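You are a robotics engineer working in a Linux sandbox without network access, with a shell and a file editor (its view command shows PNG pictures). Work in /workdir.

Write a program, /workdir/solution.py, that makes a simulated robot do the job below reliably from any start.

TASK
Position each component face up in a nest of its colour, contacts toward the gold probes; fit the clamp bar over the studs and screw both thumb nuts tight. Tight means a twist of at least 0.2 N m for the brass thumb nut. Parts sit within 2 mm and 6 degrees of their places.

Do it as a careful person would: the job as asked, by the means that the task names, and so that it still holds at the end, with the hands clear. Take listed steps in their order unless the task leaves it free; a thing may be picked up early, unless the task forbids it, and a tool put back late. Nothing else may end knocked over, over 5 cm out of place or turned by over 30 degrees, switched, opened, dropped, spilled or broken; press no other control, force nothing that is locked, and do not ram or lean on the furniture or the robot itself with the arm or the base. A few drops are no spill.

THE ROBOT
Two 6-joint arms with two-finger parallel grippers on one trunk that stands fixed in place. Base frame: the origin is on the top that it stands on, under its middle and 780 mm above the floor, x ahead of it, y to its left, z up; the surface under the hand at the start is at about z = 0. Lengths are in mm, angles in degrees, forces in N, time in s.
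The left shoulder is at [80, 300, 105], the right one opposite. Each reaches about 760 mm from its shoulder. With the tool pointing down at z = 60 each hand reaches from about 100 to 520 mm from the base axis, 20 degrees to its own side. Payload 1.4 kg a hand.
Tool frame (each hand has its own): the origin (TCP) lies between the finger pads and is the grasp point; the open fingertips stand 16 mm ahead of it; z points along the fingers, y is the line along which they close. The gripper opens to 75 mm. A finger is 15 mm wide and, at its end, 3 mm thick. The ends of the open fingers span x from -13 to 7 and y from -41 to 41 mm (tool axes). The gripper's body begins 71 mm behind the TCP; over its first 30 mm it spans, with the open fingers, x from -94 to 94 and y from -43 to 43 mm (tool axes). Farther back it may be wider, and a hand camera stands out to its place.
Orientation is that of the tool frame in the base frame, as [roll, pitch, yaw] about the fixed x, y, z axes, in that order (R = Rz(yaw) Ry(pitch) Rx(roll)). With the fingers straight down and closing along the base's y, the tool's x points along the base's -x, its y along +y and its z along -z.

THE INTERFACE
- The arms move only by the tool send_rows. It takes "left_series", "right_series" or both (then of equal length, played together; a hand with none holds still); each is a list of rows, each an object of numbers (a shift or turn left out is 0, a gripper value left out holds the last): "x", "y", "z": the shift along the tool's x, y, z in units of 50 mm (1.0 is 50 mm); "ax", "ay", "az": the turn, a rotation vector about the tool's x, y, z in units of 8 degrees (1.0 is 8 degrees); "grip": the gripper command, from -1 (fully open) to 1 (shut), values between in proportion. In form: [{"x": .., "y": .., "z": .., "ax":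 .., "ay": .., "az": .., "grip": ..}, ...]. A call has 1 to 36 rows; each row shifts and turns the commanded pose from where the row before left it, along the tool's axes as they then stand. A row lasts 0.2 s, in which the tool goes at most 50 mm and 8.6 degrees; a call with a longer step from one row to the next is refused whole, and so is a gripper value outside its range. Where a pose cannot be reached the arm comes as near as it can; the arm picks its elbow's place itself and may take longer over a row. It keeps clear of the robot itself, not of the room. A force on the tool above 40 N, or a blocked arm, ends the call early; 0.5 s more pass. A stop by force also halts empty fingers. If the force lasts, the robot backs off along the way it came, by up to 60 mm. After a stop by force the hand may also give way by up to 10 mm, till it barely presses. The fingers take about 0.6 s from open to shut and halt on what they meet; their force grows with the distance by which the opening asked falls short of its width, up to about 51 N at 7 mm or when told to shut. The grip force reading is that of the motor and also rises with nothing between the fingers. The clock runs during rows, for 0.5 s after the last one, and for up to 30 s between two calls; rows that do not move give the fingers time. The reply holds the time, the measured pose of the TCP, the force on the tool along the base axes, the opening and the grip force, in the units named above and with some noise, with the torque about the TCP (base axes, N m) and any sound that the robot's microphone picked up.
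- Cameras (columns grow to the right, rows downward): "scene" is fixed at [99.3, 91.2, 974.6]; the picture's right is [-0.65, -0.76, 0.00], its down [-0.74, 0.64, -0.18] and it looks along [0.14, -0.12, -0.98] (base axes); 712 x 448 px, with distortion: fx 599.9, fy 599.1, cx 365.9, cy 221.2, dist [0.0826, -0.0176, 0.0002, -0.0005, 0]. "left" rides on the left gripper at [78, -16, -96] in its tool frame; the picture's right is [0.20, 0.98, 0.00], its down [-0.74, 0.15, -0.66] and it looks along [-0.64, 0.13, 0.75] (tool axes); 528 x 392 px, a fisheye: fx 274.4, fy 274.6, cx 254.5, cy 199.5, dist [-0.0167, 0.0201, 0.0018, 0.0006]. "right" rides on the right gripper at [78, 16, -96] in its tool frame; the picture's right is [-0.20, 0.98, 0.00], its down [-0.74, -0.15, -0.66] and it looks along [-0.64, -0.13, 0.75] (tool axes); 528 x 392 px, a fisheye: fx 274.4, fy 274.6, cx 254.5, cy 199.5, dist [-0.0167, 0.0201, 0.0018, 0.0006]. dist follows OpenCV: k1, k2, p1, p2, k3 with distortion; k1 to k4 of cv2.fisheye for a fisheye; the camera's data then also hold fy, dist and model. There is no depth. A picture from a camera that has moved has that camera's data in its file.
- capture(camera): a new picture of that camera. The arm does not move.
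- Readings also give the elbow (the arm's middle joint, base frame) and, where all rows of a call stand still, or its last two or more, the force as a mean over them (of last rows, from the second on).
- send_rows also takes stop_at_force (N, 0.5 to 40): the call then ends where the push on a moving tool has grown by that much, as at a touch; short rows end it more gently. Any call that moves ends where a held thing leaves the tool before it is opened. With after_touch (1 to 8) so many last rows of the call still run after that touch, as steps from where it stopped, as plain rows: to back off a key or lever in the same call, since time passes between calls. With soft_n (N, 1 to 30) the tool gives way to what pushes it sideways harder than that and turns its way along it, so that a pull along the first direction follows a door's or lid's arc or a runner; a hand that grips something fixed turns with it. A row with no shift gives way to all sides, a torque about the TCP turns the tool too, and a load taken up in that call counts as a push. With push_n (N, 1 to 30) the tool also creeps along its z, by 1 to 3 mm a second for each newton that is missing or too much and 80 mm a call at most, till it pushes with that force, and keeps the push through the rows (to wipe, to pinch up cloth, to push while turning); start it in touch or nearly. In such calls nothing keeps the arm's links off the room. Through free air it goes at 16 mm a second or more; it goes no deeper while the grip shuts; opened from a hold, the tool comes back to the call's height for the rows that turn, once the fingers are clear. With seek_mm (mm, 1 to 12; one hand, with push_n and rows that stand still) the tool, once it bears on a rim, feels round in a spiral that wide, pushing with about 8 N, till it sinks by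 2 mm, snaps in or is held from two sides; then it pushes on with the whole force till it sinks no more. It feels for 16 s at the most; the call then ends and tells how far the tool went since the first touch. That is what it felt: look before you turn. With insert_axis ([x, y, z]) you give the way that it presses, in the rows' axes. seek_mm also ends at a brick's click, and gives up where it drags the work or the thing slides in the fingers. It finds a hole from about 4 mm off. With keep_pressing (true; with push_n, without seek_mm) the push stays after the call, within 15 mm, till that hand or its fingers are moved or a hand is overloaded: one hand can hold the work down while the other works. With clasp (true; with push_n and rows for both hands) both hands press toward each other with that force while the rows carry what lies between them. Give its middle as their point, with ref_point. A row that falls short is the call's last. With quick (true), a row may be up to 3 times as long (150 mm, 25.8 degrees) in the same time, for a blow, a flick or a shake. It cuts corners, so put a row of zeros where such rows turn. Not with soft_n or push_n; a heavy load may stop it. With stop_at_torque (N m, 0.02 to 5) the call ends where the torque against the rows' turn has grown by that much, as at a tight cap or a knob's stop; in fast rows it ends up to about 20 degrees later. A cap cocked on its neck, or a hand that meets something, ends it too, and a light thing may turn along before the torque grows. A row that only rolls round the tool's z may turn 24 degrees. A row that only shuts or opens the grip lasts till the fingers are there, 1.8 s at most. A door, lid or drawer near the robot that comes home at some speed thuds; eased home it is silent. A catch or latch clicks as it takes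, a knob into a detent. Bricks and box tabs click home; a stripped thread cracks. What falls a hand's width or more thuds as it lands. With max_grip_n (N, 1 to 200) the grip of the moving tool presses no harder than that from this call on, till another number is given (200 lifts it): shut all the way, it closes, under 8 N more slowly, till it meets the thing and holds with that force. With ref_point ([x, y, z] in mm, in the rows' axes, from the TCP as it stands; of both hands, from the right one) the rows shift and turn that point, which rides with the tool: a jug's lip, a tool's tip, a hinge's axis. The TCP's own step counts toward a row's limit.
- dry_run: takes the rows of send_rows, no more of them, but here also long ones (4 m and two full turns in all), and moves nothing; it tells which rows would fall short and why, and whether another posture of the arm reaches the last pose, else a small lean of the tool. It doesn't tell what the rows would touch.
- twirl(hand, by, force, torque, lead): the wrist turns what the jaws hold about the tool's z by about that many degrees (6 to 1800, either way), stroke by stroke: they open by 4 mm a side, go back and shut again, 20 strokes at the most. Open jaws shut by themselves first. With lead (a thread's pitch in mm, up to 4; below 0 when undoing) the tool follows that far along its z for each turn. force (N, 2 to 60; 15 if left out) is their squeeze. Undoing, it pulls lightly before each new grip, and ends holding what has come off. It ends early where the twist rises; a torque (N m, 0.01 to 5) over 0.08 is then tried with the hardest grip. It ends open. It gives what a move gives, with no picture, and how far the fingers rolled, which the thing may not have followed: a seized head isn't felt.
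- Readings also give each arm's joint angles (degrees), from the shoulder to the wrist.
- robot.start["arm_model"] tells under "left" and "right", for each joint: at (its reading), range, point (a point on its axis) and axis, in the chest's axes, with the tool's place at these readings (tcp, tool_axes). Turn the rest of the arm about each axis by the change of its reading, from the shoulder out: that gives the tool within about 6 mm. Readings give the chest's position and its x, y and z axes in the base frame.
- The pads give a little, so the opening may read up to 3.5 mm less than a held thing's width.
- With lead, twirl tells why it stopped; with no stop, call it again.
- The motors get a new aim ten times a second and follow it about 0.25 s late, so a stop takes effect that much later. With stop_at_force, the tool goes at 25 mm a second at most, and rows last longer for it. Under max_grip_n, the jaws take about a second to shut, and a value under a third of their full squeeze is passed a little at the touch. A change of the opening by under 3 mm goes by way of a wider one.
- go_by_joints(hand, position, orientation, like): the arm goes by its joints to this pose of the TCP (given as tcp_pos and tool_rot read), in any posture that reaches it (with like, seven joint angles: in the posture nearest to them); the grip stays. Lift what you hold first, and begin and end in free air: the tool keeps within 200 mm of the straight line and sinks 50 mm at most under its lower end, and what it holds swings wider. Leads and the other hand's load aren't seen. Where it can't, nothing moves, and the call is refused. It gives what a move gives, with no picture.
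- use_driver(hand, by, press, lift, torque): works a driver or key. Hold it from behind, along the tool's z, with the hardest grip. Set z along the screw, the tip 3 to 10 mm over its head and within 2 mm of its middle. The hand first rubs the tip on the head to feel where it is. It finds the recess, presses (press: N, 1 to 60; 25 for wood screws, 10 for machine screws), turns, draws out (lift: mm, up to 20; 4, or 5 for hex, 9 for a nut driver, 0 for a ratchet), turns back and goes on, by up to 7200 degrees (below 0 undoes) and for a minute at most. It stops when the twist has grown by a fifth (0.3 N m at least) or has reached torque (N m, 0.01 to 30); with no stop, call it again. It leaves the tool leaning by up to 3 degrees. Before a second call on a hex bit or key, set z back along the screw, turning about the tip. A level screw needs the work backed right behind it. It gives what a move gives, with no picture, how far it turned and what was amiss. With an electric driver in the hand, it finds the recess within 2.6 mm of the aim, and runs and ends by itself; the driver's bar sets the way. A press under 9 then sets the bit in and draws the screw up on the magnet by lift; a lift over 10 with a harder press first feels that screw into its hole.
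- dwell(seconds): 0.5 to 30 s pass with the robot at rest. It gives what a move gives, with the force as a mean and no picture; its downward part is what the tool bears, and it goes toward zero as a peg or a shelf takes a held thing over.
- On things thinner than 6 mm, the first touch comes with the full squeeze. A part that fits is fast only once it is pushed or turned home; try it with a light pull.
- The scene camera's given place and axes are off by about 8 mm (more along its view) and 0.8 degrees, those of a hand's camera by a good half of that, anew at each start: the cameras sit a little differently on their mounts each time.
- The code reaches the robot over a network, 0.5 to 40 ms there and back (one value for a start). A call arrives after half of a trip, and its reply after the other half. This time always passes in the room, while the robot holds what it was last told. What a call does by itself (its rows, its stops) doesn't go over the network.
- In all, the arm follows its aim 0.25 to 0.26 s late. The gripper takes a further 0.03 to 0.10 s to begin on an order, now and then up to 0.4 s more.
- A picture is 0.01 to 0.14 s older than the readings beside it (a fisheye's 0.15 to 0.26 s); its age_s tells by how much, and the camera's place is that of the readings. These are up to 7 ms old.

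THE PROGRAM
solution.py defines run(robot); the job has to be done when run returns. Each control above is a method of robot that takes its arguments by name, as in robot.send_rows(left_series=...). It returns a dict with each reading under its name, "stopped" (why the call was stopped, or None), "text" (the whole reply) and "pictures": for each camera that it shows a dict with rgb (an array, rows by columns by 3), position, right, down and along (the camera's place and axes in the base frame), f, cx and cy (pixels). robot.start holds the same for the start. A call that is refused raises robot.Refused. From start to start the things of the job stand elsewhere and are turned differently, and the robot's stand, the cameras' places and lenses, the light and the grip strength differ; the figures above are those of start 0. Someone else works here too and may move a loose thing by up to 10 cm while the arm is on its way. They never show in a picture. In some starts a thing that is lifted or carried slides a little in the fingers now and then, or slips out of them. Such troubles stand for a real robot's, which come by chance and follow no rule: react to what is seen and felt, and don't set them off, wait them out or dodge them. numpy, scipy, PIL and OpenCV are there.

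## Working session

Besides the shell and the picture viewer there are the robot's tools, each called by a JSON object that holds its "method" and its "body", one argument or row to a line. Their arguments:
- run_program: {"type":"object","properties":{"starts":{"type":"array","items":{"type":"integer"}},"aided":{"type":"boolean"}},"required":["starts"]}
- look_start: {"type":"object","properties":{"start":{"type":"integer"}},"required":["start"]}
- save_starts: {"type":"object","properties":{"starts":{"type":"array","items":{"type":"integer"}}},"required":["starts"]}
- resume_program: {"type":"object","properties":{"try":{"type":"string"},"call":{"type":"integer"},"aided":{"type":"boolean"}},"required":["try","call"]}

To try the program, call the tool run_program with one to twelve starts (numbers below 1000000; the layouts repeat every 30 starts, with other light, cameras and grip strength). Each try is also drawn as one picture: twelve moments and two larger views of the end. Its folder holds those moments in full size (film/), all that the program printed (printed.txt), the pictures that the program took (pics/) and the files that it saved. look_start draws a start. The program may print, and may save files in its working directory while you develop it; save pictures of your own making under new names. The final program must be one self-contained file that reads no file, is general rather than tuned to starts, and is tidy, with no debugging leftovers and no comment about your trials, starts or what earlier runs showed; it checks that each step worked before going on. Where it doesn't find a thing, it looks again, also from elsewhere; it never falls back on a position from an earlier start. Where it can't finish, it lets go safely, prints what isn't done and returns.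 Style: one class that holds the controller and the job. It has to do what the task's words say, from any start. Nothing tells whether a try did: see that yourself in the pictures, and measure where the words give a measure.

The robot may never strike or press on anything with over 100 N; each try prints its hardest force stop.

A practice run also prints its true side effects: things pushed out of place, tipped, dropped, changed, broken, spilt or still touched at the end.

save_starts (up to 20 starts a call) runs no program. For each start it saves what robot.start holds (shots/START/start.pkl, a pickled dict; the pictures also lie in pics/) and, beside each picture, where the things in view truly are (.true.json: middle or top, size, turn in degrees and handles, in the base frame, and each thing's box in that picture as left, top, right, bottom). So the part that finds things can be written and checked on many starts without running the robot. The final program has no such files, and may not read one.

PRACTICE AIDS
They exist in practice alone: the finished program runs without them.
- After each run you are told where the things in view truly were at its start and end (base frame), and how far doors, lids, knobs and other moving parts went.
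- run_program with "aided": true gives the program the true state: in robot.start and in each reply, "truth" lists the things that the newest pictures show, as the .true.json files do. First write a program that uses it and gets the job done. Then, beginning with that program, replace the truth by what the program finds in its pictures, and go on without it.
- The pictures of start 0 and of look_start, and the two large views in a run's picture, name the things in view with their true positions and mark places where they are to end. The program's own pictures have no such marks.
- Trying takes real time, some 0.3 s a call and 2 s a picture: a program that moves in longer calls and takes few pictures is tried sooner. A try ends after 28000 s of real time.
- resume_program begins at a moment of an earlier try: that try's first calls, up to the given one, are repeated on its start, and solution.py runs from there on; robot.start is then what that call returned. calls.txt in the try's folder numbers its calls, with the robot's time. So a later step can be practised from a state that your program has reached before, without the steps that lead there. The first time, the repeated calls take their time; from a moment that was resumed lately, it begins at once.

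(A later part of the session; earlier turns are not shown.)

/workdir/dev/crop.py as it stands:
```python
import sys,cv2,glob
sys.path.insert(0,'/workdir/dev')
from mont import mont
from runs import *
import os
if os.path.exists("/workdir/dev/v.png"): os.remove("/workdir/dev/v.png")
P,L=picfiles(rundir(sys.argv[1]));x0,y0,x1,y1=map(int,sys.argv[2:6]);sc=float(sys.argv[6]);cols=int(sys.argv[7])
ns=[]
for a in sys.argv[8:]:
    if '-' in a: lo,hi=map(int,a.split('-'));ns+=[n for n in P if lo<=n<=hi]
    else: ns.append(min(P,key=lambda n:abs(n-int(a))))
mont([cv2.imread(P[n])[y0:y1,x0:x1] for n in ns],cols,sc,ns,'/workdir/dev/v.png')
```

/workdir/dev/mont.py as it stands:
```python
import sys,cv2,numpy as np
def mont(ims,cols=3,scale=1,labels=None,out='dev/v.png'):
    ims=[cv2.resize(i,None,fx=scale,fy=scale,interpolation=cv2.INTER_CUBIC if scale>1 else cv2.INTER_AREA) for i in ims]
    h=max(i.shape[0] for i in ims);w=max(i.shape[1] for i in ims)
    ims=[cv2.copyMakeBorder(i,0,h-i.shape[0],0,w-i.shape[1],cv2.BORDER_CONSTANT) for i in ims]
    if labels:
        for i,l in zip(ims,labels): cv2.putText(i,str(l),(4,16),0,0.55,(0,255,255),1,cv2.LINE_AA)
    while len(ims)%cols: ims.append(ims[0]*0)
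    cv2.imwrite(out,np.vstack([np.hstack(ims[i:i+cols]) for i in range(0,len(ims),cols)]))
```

View /workdir/dev/v.png

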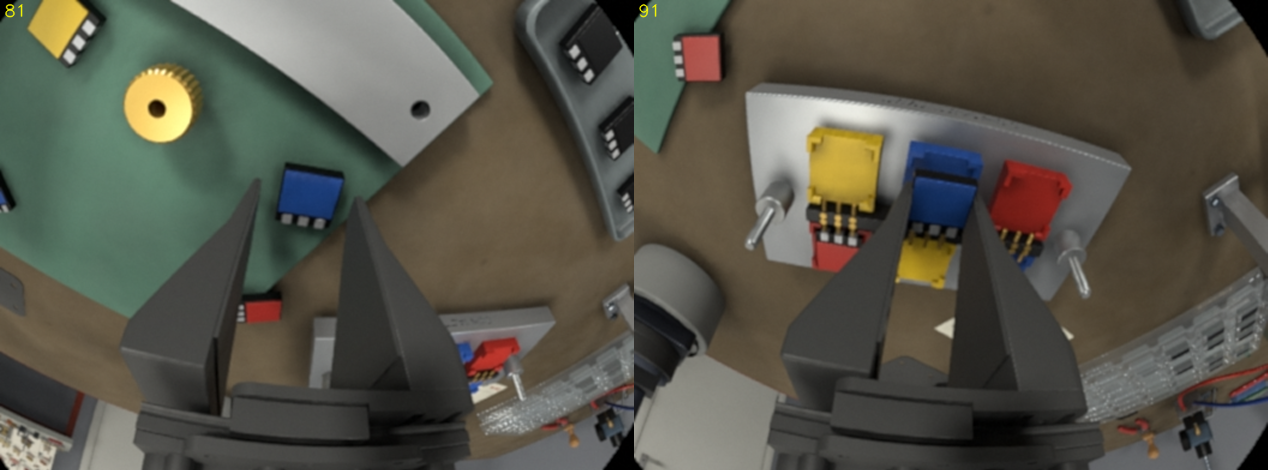

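```bash
cd /workdir && W=120 dev/lg 030_start4 305 424 "dry|bins|fixture|cand|pick|settle|SYNC|plan|JIG" | head -60; W=120 dev/lg 030_start9 310 367 "dry|bins|fixture|cand|pick|settle|SYNC|plan|JIG|in hand"; python3 dev/crop.py 030_start4 100 40 420 300 1.6 3 316 326 330 343 349 359
```

```text
[305 368]   pick 1 [315.96  37.55   2.07   1.55  -0.18 -10.61] 0.98
[307 369]   pick 1 [315.57  37.74   1.47   0.07  -0.04 -10.97] 0.98
[309 370]   pick 1 [315.98  37.39   0.16   0.1   -1.27 -10.55] 0.96
[310 371]    settle [-0.49 -0.25 -0.61  0.   -0.06  0.02]
[311 373]   width 23.4 22.2
[314 377]    in hand [ 1.65  0.17  1.41 -0.1   0.43 -0.07] 0.904 0.904 23.2
[314 377]    fixture [ 1.36  0.08 -0.53  0.03  0.01 -0.18] 1.0 177
[314 377]   AIM 0
[317 380]    in hand [-1.02  0.31  1.47 -0.04  0.4   0.27] 0.958 0.958 23.2
[317 380]    fixture [ 0.93  0.51 -1.06  0.12 -0.06 -0.19] 0.99 163
[317 380]     felt [-3.34  1.92  2.91] [-2.7, 1.5, 5.1] T33/1
[317 380]     held [-2.17  0.01  1.02]
[319 381]    in hand [-0.87  0.17  0.94 -0.17  0.82  0.23] 0.922 0.922 23.4
[319 381]    fixture [ 1.12 -0.01 -0.79  0.04 -0.05 -0.17] 0.98 160
[321 382]    in hand [-0.89  0.17  1.09 -0.08  0.82  0.08] 0.957 0.957 23.4
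[321 382]    fixture [ 1.1   0.53 -0.73  0.15 -0.12 -0.24] 0.99 169
[325 386]    in hand [-0.59  0.17  0.81 -0.16  0.24  0.36] 0.953 0.953 23.4
[325 386]    fixture [ 0.95  0.72 -1.15  0.16 -0.03 -0.23] 1.0 167
[325 386]     at [-2.18 -0.73  2.33] [1.2, 2.4, 5.9] T32/1
[325 386]   JIGGLE
[327 389]    in hand [-0.96  0.22  1.23  0.04  0.32  0.3 ] 0.955 0.955 23.2
[327 389]    fixture [ 1.    0.78 -1.36  0.14 -0.17 -0.18] 1.0 166
[327 389]     at [-2.78 -0.35  2.22] [-3.0, 0.0, 3.4] T32/1
[327 389]   JIGGLE
[329 393]    in hand [-0.81  0.2   1.06  0.01  0.3   0.33] 0.951 0.951 23.4
[329 393]    fixture [ 0.91  0.77 -1.3   0.14 -0.12 -0.11] 1.0 167
[329 393]     at [-3.07 -0.65  2.17] [-1.1, 0.7, 5.1] T32/1
[329 393]   AIM 0
[332 396]    in hand [-0.88  0.22  1.16 -0.29  0.12  0.43] 0.951 0.951 23.4
[332 396]    fixture [-0.83  0.08 -0.88  0.19 -0.04 -0.  ] 1.0 168
[332 396]     felt [-3.88 -1.08  5.04] [-2.7, -0.2, 3.2] T35/2
[332 396]     held [-3.45 -0.27  2.86]
[334 397]    in hand [-2.29  0.49  3.01  0.    0.67  0.16] 0.959 0.959 23.4
[334 397]    fixture [-0.18 -0.81 -0.63  0.04 -0.06  0.06] 0.99 169
[336 398]    in hand [-2.26  0.51  2.97 -0.27  0.5   0.01] 0.964 0.964 23.4
[336 398]    fixture [-0.39 -0.34 -0.54 -0.    0.05  0.03] 0.98 168
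[340 401]    in hand [-1.99  0.52  2.64 -0.24  0.42  0.47] 0.961 0.961 23.4
[340 401]    fixture [-0.56 -0.16 -0.93  0.04  0.07 -0.01] 1.0 168
[340 401]     at [-1.11 -0.39  0.43] [-0.5, -0.9, 4.0] T32/0
[343 405]    SYNC [-0.91  0.5  -3.82 -0.3  -0.51  0.02]
[347 409]    fixture [ 0.82  0.46 -1.03  0.16 -0.08 -0.15] 0.97 180
[347 409]   touch [-4.84  0.06  9.11] [0.4, 0.1, 4.9] T31/7
[349 411] TROUBLE seating a red component it does not lie flat
[353 418] scene [ 351.75 -107.58    0.      0.      0.    -84.77]
[353 418] bins [(array([295., 308.], dtype=float32), array([448., 411.], dtype=float32)), (array([291., 441.], dtype=flo
[353 418] FIT red component
[356 423]    fixture [ 0.58  0.26  0.06  0.01  0.12 -0.09] 0.95 182
[356 423]   check red component [-1.96  0.04  0.65  0.75  3.82  0.4 ] 0.96 T31/7
[359 426]    fixture [ 0.43  0.27 -0.94  0.33  0.14 -0.21] 0.97 184
[359 426]   touch [2.48 6.35 8.82] [-1.9, 0.7, 4.1] T31/7
[364 431]   lookout [ 374.73 -148.95   25.46] right
[364 431]    cand [330.87 -65.61  22.33  -4.39   0.98 179.92] 0.96
[364 431]    cand [ 329.85  -67.1    24.74    0.91   -2.16 -179.9 ] 0.96
[364 431]    cand [ 330.37  -66.32   23.49    2.65   -1.5  -179.96] 0.96
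[364 431]    cand [ 374.2  -150.78   27.57    0.34    2.35    2.31] 0.96
[364 431]    cand [ 374.08 -150.97   27.74   -0.45    2.42    1.88] 0.96
[364 431]    cand [ 374.33 -150.83   27.35    0.      2.28    2.08] 0.96
[364 431]    cand [ 373.36 -150.87   28.84    0.66    2.75    2.69] 0.96
[364 431]    cand [321.68 -82.41  46.38  -4.46  17.36 175.73] 0.88
[364 431]    cand [ 368.49 -150.79   36.28    2.76    6.63    3.97] 0.85
[310 362]    SYNC [-0.58 -0.95 -3.65  0.4   0.09  0.1 ]
[313 370]    in hand [ 2.81  0.16 -0.39  0.24 -0.74 -0.  ] 0.976 0.976 23.2
[313 370]    fixture [-0.39 -0.05 -0.34  0.1   0.05 -0.02] 1.0 211
[313 370]   AIM 0
[316 373]    in hand [ 0.69 -0.08 -0.76  0.31 -0.87 -0.13] 0.973 0.973 23.2
[316 373]    fixture [ 0.34  0.62 -1.01  0.1   0.2  -0.04] 0.96 178
[316 373]     felt [4.38 2.93 3.11] [1.2, 2.1, 5.7] T32/0
[316 373]     held [-2.33  0.19 -0.23]
[318 374]    in hand [ 0.63 -0.04 -0.66  0.28 -0.74  0.02] 0.975 0.975 23.2
[318 374]    fixture [ 0.7   1.46 -0.39  0.12  0.22  0.2 ] 0.95 181
[320 375]    in hand [ 0.5  -0.08 -0.51  0.2  -0.64 -0.18] 0.976 0.976 23.2
[320 375]    fixture [ 0.6   1.49 -0.32  0.09  0.21  0.17] 0.96 183
[324 379]    in hand [ 0.61 -0.07 -0.77  0.02 -0.45 -0.02] 0.951 0.951 23.2
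[324 379]    fixture [ 0.96  1.18 -0.87  0.08  0.19  0.12] 0.96 178
[324 379]     at [-0.91 -0.42  3.27] [1.6, 0.4, 5.7] T32/0
[324 379]   JIGGLE
[326 382]    in hand [ 0.49 -0.14 -0.94 -0.27  1.   -0.15] 0.856 0.856 23.2
[326 382]    fixture [ 0.65  0.84 -0.92  0.05  0.24  0.18] 0.97 180
[326 382]     at [-1.26 -0.17  3.24] [0.2, -0.4, 4.2] T32/0
[326 382]   JIGGLE
[328 386]    in hand [ 0.68 -0.14 -0.65  0.18 -0.1  -0.39] 0.941 0.941 23.2
[328 386]    fixture [ 0.86  0.94 -0.77  0.09  0.3   0.18] 0.97 179
[328 386]     at [-0.27 -0.63  3.19] [0.3, 0.8, 4.3] T32/1
[328 386]   AIM 0
[331 389]    in hand [ 0.72 -0.02 -0.69  0.37 -0.83 -0.13] 0.974 0.974 23.2
[331 389]    fixture [ 0.85  1.05 -0.96  0.02  0.25  0.23] 0.97 180
[331 389]     felt [5.18 4.78 3.25] [0.9, 0.8, 4.5] T32/0
[331 389]     held [-2.37  0.18 -0.18]
[333 390]    in hand [ 0.43 -0.03 -0.47  0.3  -0.63 -0.2 ] 0.974 0.974 23.2
[333 390]    fixture [ 0.47  1.41 -0.15  0.06  0.28  0.24] 0.95 177
[335 391]    in hand [ 0.46 -0.08 -0.45  0.05 -0.75 -0.17] 0.976 0.976 23.2
[335 391]    fixture [ 0.64  1.6  -0.43  0.12  0.19  0.2 ] 0.96 182
[339 394]    in hand [ 0.55 -0.03 -0.59  0.27 -0.78 -0.  ] 0.975 0.975 23.2
[339 394]    fixture [ 0.86  1.23 -0.85  0.1   0.29  0.19] 0.97 177
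[339 394]     at [0.88 1.9  3.24] [1.3, 0.2, 5.4] T32/1
[339 394]   JIGGLE
[341 398]    in hand [-0.13 -0.02 -0.27  0.11  0.8  -0.29] 0.918 0.918 23.2
[341 398]    fixture [ 0.64  0.92 -1.    0.11  0.27  0.09] 0.96 176
[341 398]     at [-0.15  0.09  1.96] [-0.7, -0.5, 4.0] T31/1
[341 398]   JIGGLE
[343 402]    in hand [-1.19 -0.32 -2.3  -0.89 11.96 -1.13] 0.819 0.964 23.2
[343 402]    fixture [ 0.33  0.9  -0.78  0.15  0.34 -0.01] 0.96 176
[343 402]     at [-1.92 -0.18  1.59] [-1.1, -0.1, 2.7] T31/1
[343 402]   AIM 0.8
[346 406]    in hand [ 2.07 -0.14 -0.38  0.2  -0.69 -0.22] 0.975 0.975 23.2
[346 406]    fixture [ 0.3   0.4  -0.69  0.05  0.25  0.02] 0.97 181
[346 406]     felt [5.05 4.59 2.99] [0.7, -0.3, 3.4] T32/0
[346 406]     held [-1.9   0.2  -0.38]
[348 408]    in hand [ 0.35 -0.05 -0.39 -0.04 -0.51 -0.22] 0.977 0.977 23.2
[348 408]    fixture [ 0.51  1.85 -0.39  0.14  0.26  0.23] 0.96 181
[350 409]    in hand [ 0.44 -0.08 -0.46  0.05 -0.66 -0.27] 0.977 0.977 23.2
[350 409]    fixture [ 0.45  1.06 -0.63  0.04  0.26  0.25] 0.95 180
[354 412]    in hand [ 0.51 -0.05 -0.52  0.12 -0.78 -0.27] 0.975 0.975 23.2
[354 412]    fixture [ 0.75  1.07 -0.62  0.08  0.31  0.18] 0.98 178
[354 412]     at [1.73 0.74 3.1 ] [1.4, 0.8, 4.0] T32/1
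[354 412]   JIGGLE
[356 416]    in hand [-0.99 -0.52 -2.76 -1.21 12.49 -2.08] 0.834 0.964 23.2
[356 416]    fixture [ 0.64  1.12 -0.55  0.14  0.25  0.02] 0.97 178
[356 416]     at [-2.05 -0.2   1.7 ] [-2.4, 0.0, 0.8] T31/1
[356 416]   JIGGLE
[358 421]    in hand [ 1.53  0.02 -0.17 -0.03  0.16 -0.2 ] 0.955 0.955 23.2
[358 421]    fixture [ 0.19  0.53 -0.79  0.06  0.35  0.13] 0.98 182
[358 421]     at [-0.7   0.05  0.62] [1.0, -1.1, 2.9] T30/1
[364 428]    fixture [ 0.04  0.51 -0.66  0.1   0.22 -0.02] 0.91 191
[364 428]   touch [1.15 0.52 6.5 ] [1.7, 2.8, 3.7] T29/0
[367 431]    fixture [ 0.1   0.73 -0.5   0.09  0.15  0.09] 0.99 196
[367 431]   check blue component [-0.56  0.1   0.22  0.44  0.34  0.52] 0.94 T29/0
[367 431] CHECKPOINT s367
[367 431] FIT red component
[367 431]   scene guesses [([225.0, 164.0], 0.82)]
```

View /workdir/dev/v.png

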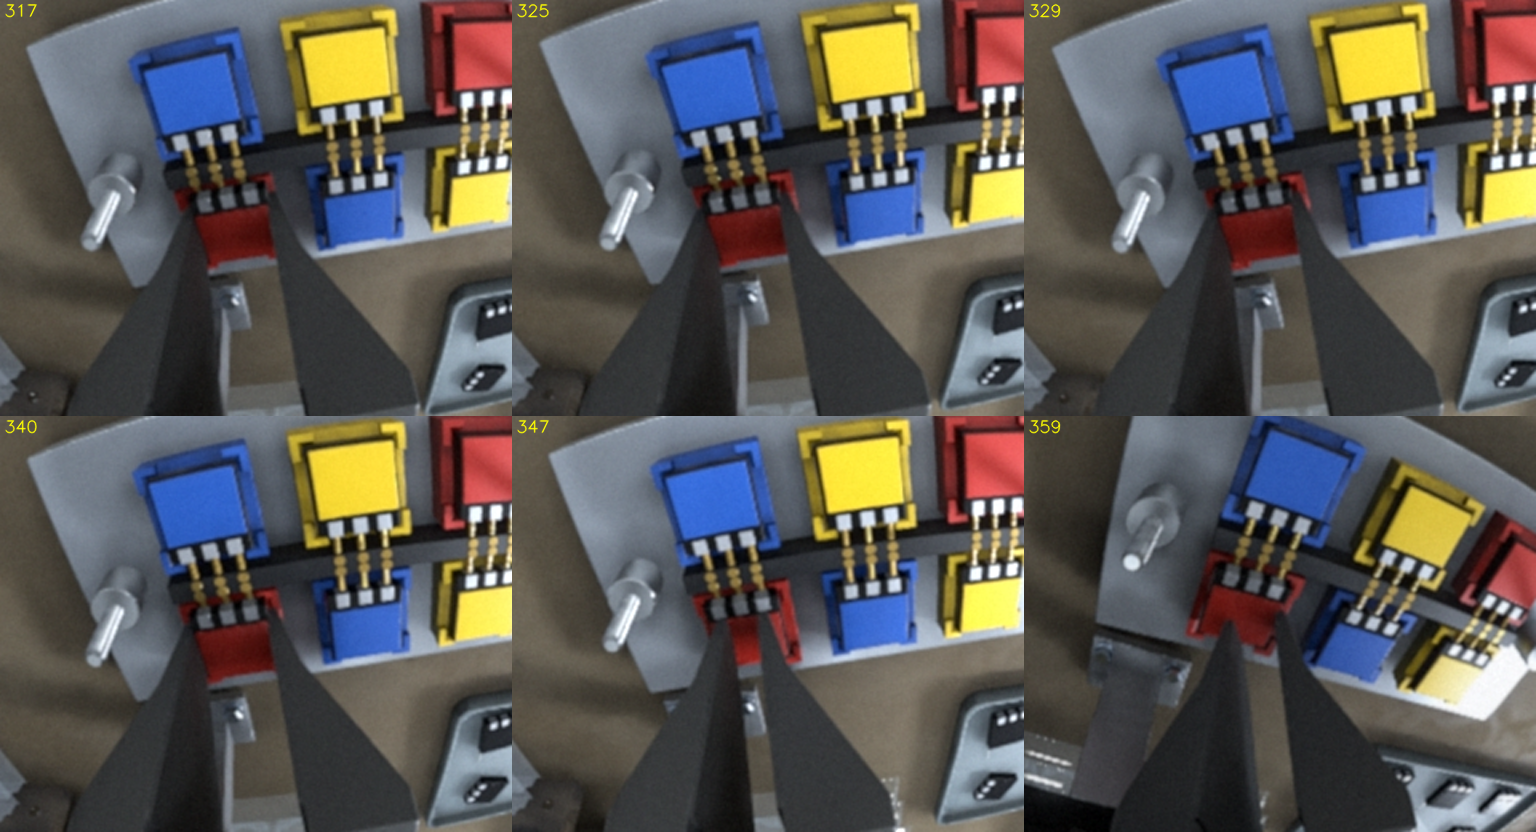

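```bash
cd /workdir && W=140 dev/lg 030_start4 560 600 "dry|bins|fixture|cand|pick|settle|plan" | head -30; W=190 dev/lg 030_start8 585 639 "dry|bins|fixture|cand|pick|settle|plan"; grep yaws runs/030_start8/out.txt;  W=140 dev/lg 030_start8 228 240 "bins|pick"; W=140 dev/lg 030_start9 36 56 "bins|pick"; python3 dev/crop.py 030_start4 0 0 528 392 1.0 3 578 583 586 588 596 601
```

```text
[581 660]   yaws right [ 96. -96.]
[584 669]    SYNC [-1.76 -1.51  2.22 -0.07  0.02 -0.55]
[586 670]    fixture [-0.05 -0.7   1.24  0.33 -0.1   0.08] 0.99 82
[586 670]   gap 6.11 0.69 [-2.15  0.71 37.13]
[586 670]    fixture [-0.05 -0.7   1.24  0.33 -0.1   0.08] 0.99 82
[586 670]   gap 6.11 0.69 [-2.15  0.71 37.13]
[588 676]    fixture [-1.01 -0.44  0.71 -0.04  0.18 -0.23] 0.94 95
[588 676]   gap 6.08 0.86 [-16.5   11.79  39.62]
[588 676] TROUBLE tightening a thumb nut it was lost from view
[591 682] scene [ 353.12 -108.78    0.      0.      0.    -87.22]
[591 682] bins [(array([295., 308.], dtype=float32), array([448., 411.], dtype=float32)), (array([292., 442.], dtype=float32), array([453., 
[591 682]    SYNC [-2.97 -0.15 -0.06 -0.21 -0.06  0.15]
[585 723]    wide 0.47 0.88
[585 723]    fixture [-0.62  2.63  3.46  0.59  0.69 -0.45] 0.88 77
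[585 723]   gap 3.34 0.91 [-1.03 -0.45 23.19]
[588 738]    turned [-0.5, -2.3, 2.6] [0.35, 0.09, 0.09] 24.3
[590 739]    wide 0.45 0.89
[590 739]    fixture [-0.57  2.75  3.72  0.66  0.64 -0.38] 0.89 77
[590 739]   gap 2.87 0.9 [-1.51 -1.09 23.44]
[593 753]    turned [0.7, 0.9, 1.3] [-0.34, -0.03, 0.02] 25.0
[594 754]    SYNC [ 0.42 -0.8   0.03 -0.02 -0.12 -1.11]
[596 754]    fixture [-0.66  2.49  3.5   0.47  0.72 -0.25] 0.89 80
[596 754]   gap 2.45 0.87 [-4.45 -1.74 23.77]
[599 767]    turned [1.3, 1.2, 1.6] [-0.37, 0.02, 0.01] 24.6
[601 768]    wide 0.48 0.89
[601 768]    fixture [-0.42  2.5   4.13  0.63  0.6  -0.38] 0.89 78
[601 768]   gap 1.76 0.9 [-1.3  -0.43 22.3 ]
[602 770] STOP None ["left hand out of reach, approached as far as the arm can: row 3 (row 3: the arm would meet the robot's body; short by 0.0 mm and 8.0 degrees)"]
[604 773] STOP None ['left hand out of reach, approached as far as the arm can: row 5 (row 5: joint 6 at its end (1 is at the shoulder); short by 1.0 mm and 7.0 degrees)']
[608 776]   twist [0.0, 0.03, 0.01, 0.0, -0.02]
[608 776]    turned [2.9, -0.7, 1.4] [-0.21, 0.26, -0.02] 24.3
[609 778]    SYNC [ 4.69  0.73 -1.93 -0.2   0.09 10.14]
[611 778]    wide 0.53 0.91
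[611 778]    fixture [-1.05  2.55  4.38 -0.51  1.16 -0.14] 0.91 69
[611 778]   gap 0.18 0.94 [ 4.56  0.26 24.35]
[612 780] STOP None ["left hand out of reach, approached as far as the arm can: row 4 (row 4: the arm would meet the robot's body; short by 0.0 mm and 5.0 degrees)"]
[614 783] STOP None ['left hand out of reach, approached as far as the arm can: row 5 (row 5: joint 6 at its end (1 is at the shoulder); short by 1.0 mm and 8.0 degrees)']
[619 788]   twist [0.0, 0.1, 0.06, 0.07, 0.07, 0.07]
[619 788]    turned [2.3, 0.2, 1.8] [-0.17, 0.26, 0.07] 24.3
[620 789]    SYNC [ 3.85 -0.84 -1.94  0.03 -0.15 12.42]
[622 790]    wide 0.44 0.91
[622 790]    fixture [-0.6   2.91  4.19 -0.29  1.06 -0.2 ] 0.91 72
[622 790]   gap 0.3 0.94 [ 4.49 -1.5  22.24]
[623 791] STOP None ["left hand out of reach, approached as far as the arm can: row 3 (row 3: the arm would meet the robot's body; short by 0.0 mm and 5.0 degrees)"]
[625 794] STOP stopped in row 3 (left hand): the torque grew by the amount asked; the commanded pose is now the measured one []
[625 794]   twist [0.0]
[625 794]    turned [0.3, -0.2, -1.4] [0.29, -0.02, -0.09] 24.3
[627 795]    fixture [-1.18  2.27  3.86  0.08  0.84 -0.1 ] 0.94 77
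[627 795]   gap 0.48 0.94 [ 1.67  0.01 23.07]
[630 804] STOP stopped in row 4 (left hand): the torque grew by the amount asked; the commanded pose is now the measured one []
[636 809]   twist [0.0, 0.19, 0.25, 0.27, 0.36, 0.41, 0.44]
[636 809]    turned [-0.6, 1.0, -0.3] [0.23, -0.01, 0.44] 24.6
[637 810]    SYNC [ 0.06 -0.3  -1.79  0.26 -0.11  1.51]
[639 811]    fixture [-0.53 -0.41  0.02  0.05  0.34 -0.22] 0.97 108
[639 811]   gap 0.3 0.94 [-3.93 -0.38 23.14]
[639 811] CHECKPOINT s639
[639 811] FIT thumb nut
[639 811]   scene guesses [([591.0, 84.0], 0.55), ([265.0, 132.0], 0.72)]
[541 602]   yaws left [ 96. -96.]
[699 852]   yaws right [ 96. -96.]
[229 263]   pick 1 [159.08 178.95   2.18   1.75   0.47 134.38] 0.97
[231 264]   pick 1 [158.75 178.49   2.24   1.03   0.46 134.21] 0.97
[232 265]    settle [ 0.02  0.71 -0.81 -0.13  0.25 -0.25]
[233 267]   width 25.0 21.1
[234 268] TROUBLE seating a yellow component there is no room to put it down
[237 280] scene [183.45 -78.18   0.     0.     0.   147.8 ]
[237 280] bins [(array([224., 249.], dtype=float32), array([383., 354.], dtype=float32)), (array([223., 383.], dtype=float32), array([385., 
[238 280]   spot [270. -20.   0.   0.   0.  60.]
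[36 43]   pick 1 [188.54 268.13  -1.51  -7.1   -2.04  10.56] 0.94
[38 44]   pick 1 [187.44 268.97  -0.77  -7.04  -1.56  10.06] 0.95
[39 45]    settle [-0.07  0.07 -0.8  -0.02  0.28 -0.24]
[40 46]   width 25.2 21.7
[42 48]   spot [ 130. -100.    0.   -0.   -0.  -90.]
[44 55]   blocked 0.15478260869565216
[45 55]    dry m and 0.0 degrees; no clear posture reaches the last pose from here; it does with the tool turned by [-10.0, -11.0, -1.0] deg
[45 55] TROUBLE seating a red component there is no room to put it down
[45 55]    SYNC [-2.04  1.77  0.17  0.02  0.29  0.56]
[49 66] scene [234.35 -52.58   0.     0.     0.    88.83]
[49 66] bins [(array([243., 279.], dtype=float32), array([393., 384.], dtype=float32)), (array([239., 412.], dtype=float32), array([395., 51
[50 66]   spot [130. -60.   0.   0.   0. -60.]
[53 74]   blocked 0.09913043478260869
[54 74]   spot [130. -80.   0.   0.   0. 120.]
[56 81]   blocked 0.0017391304347826088
```

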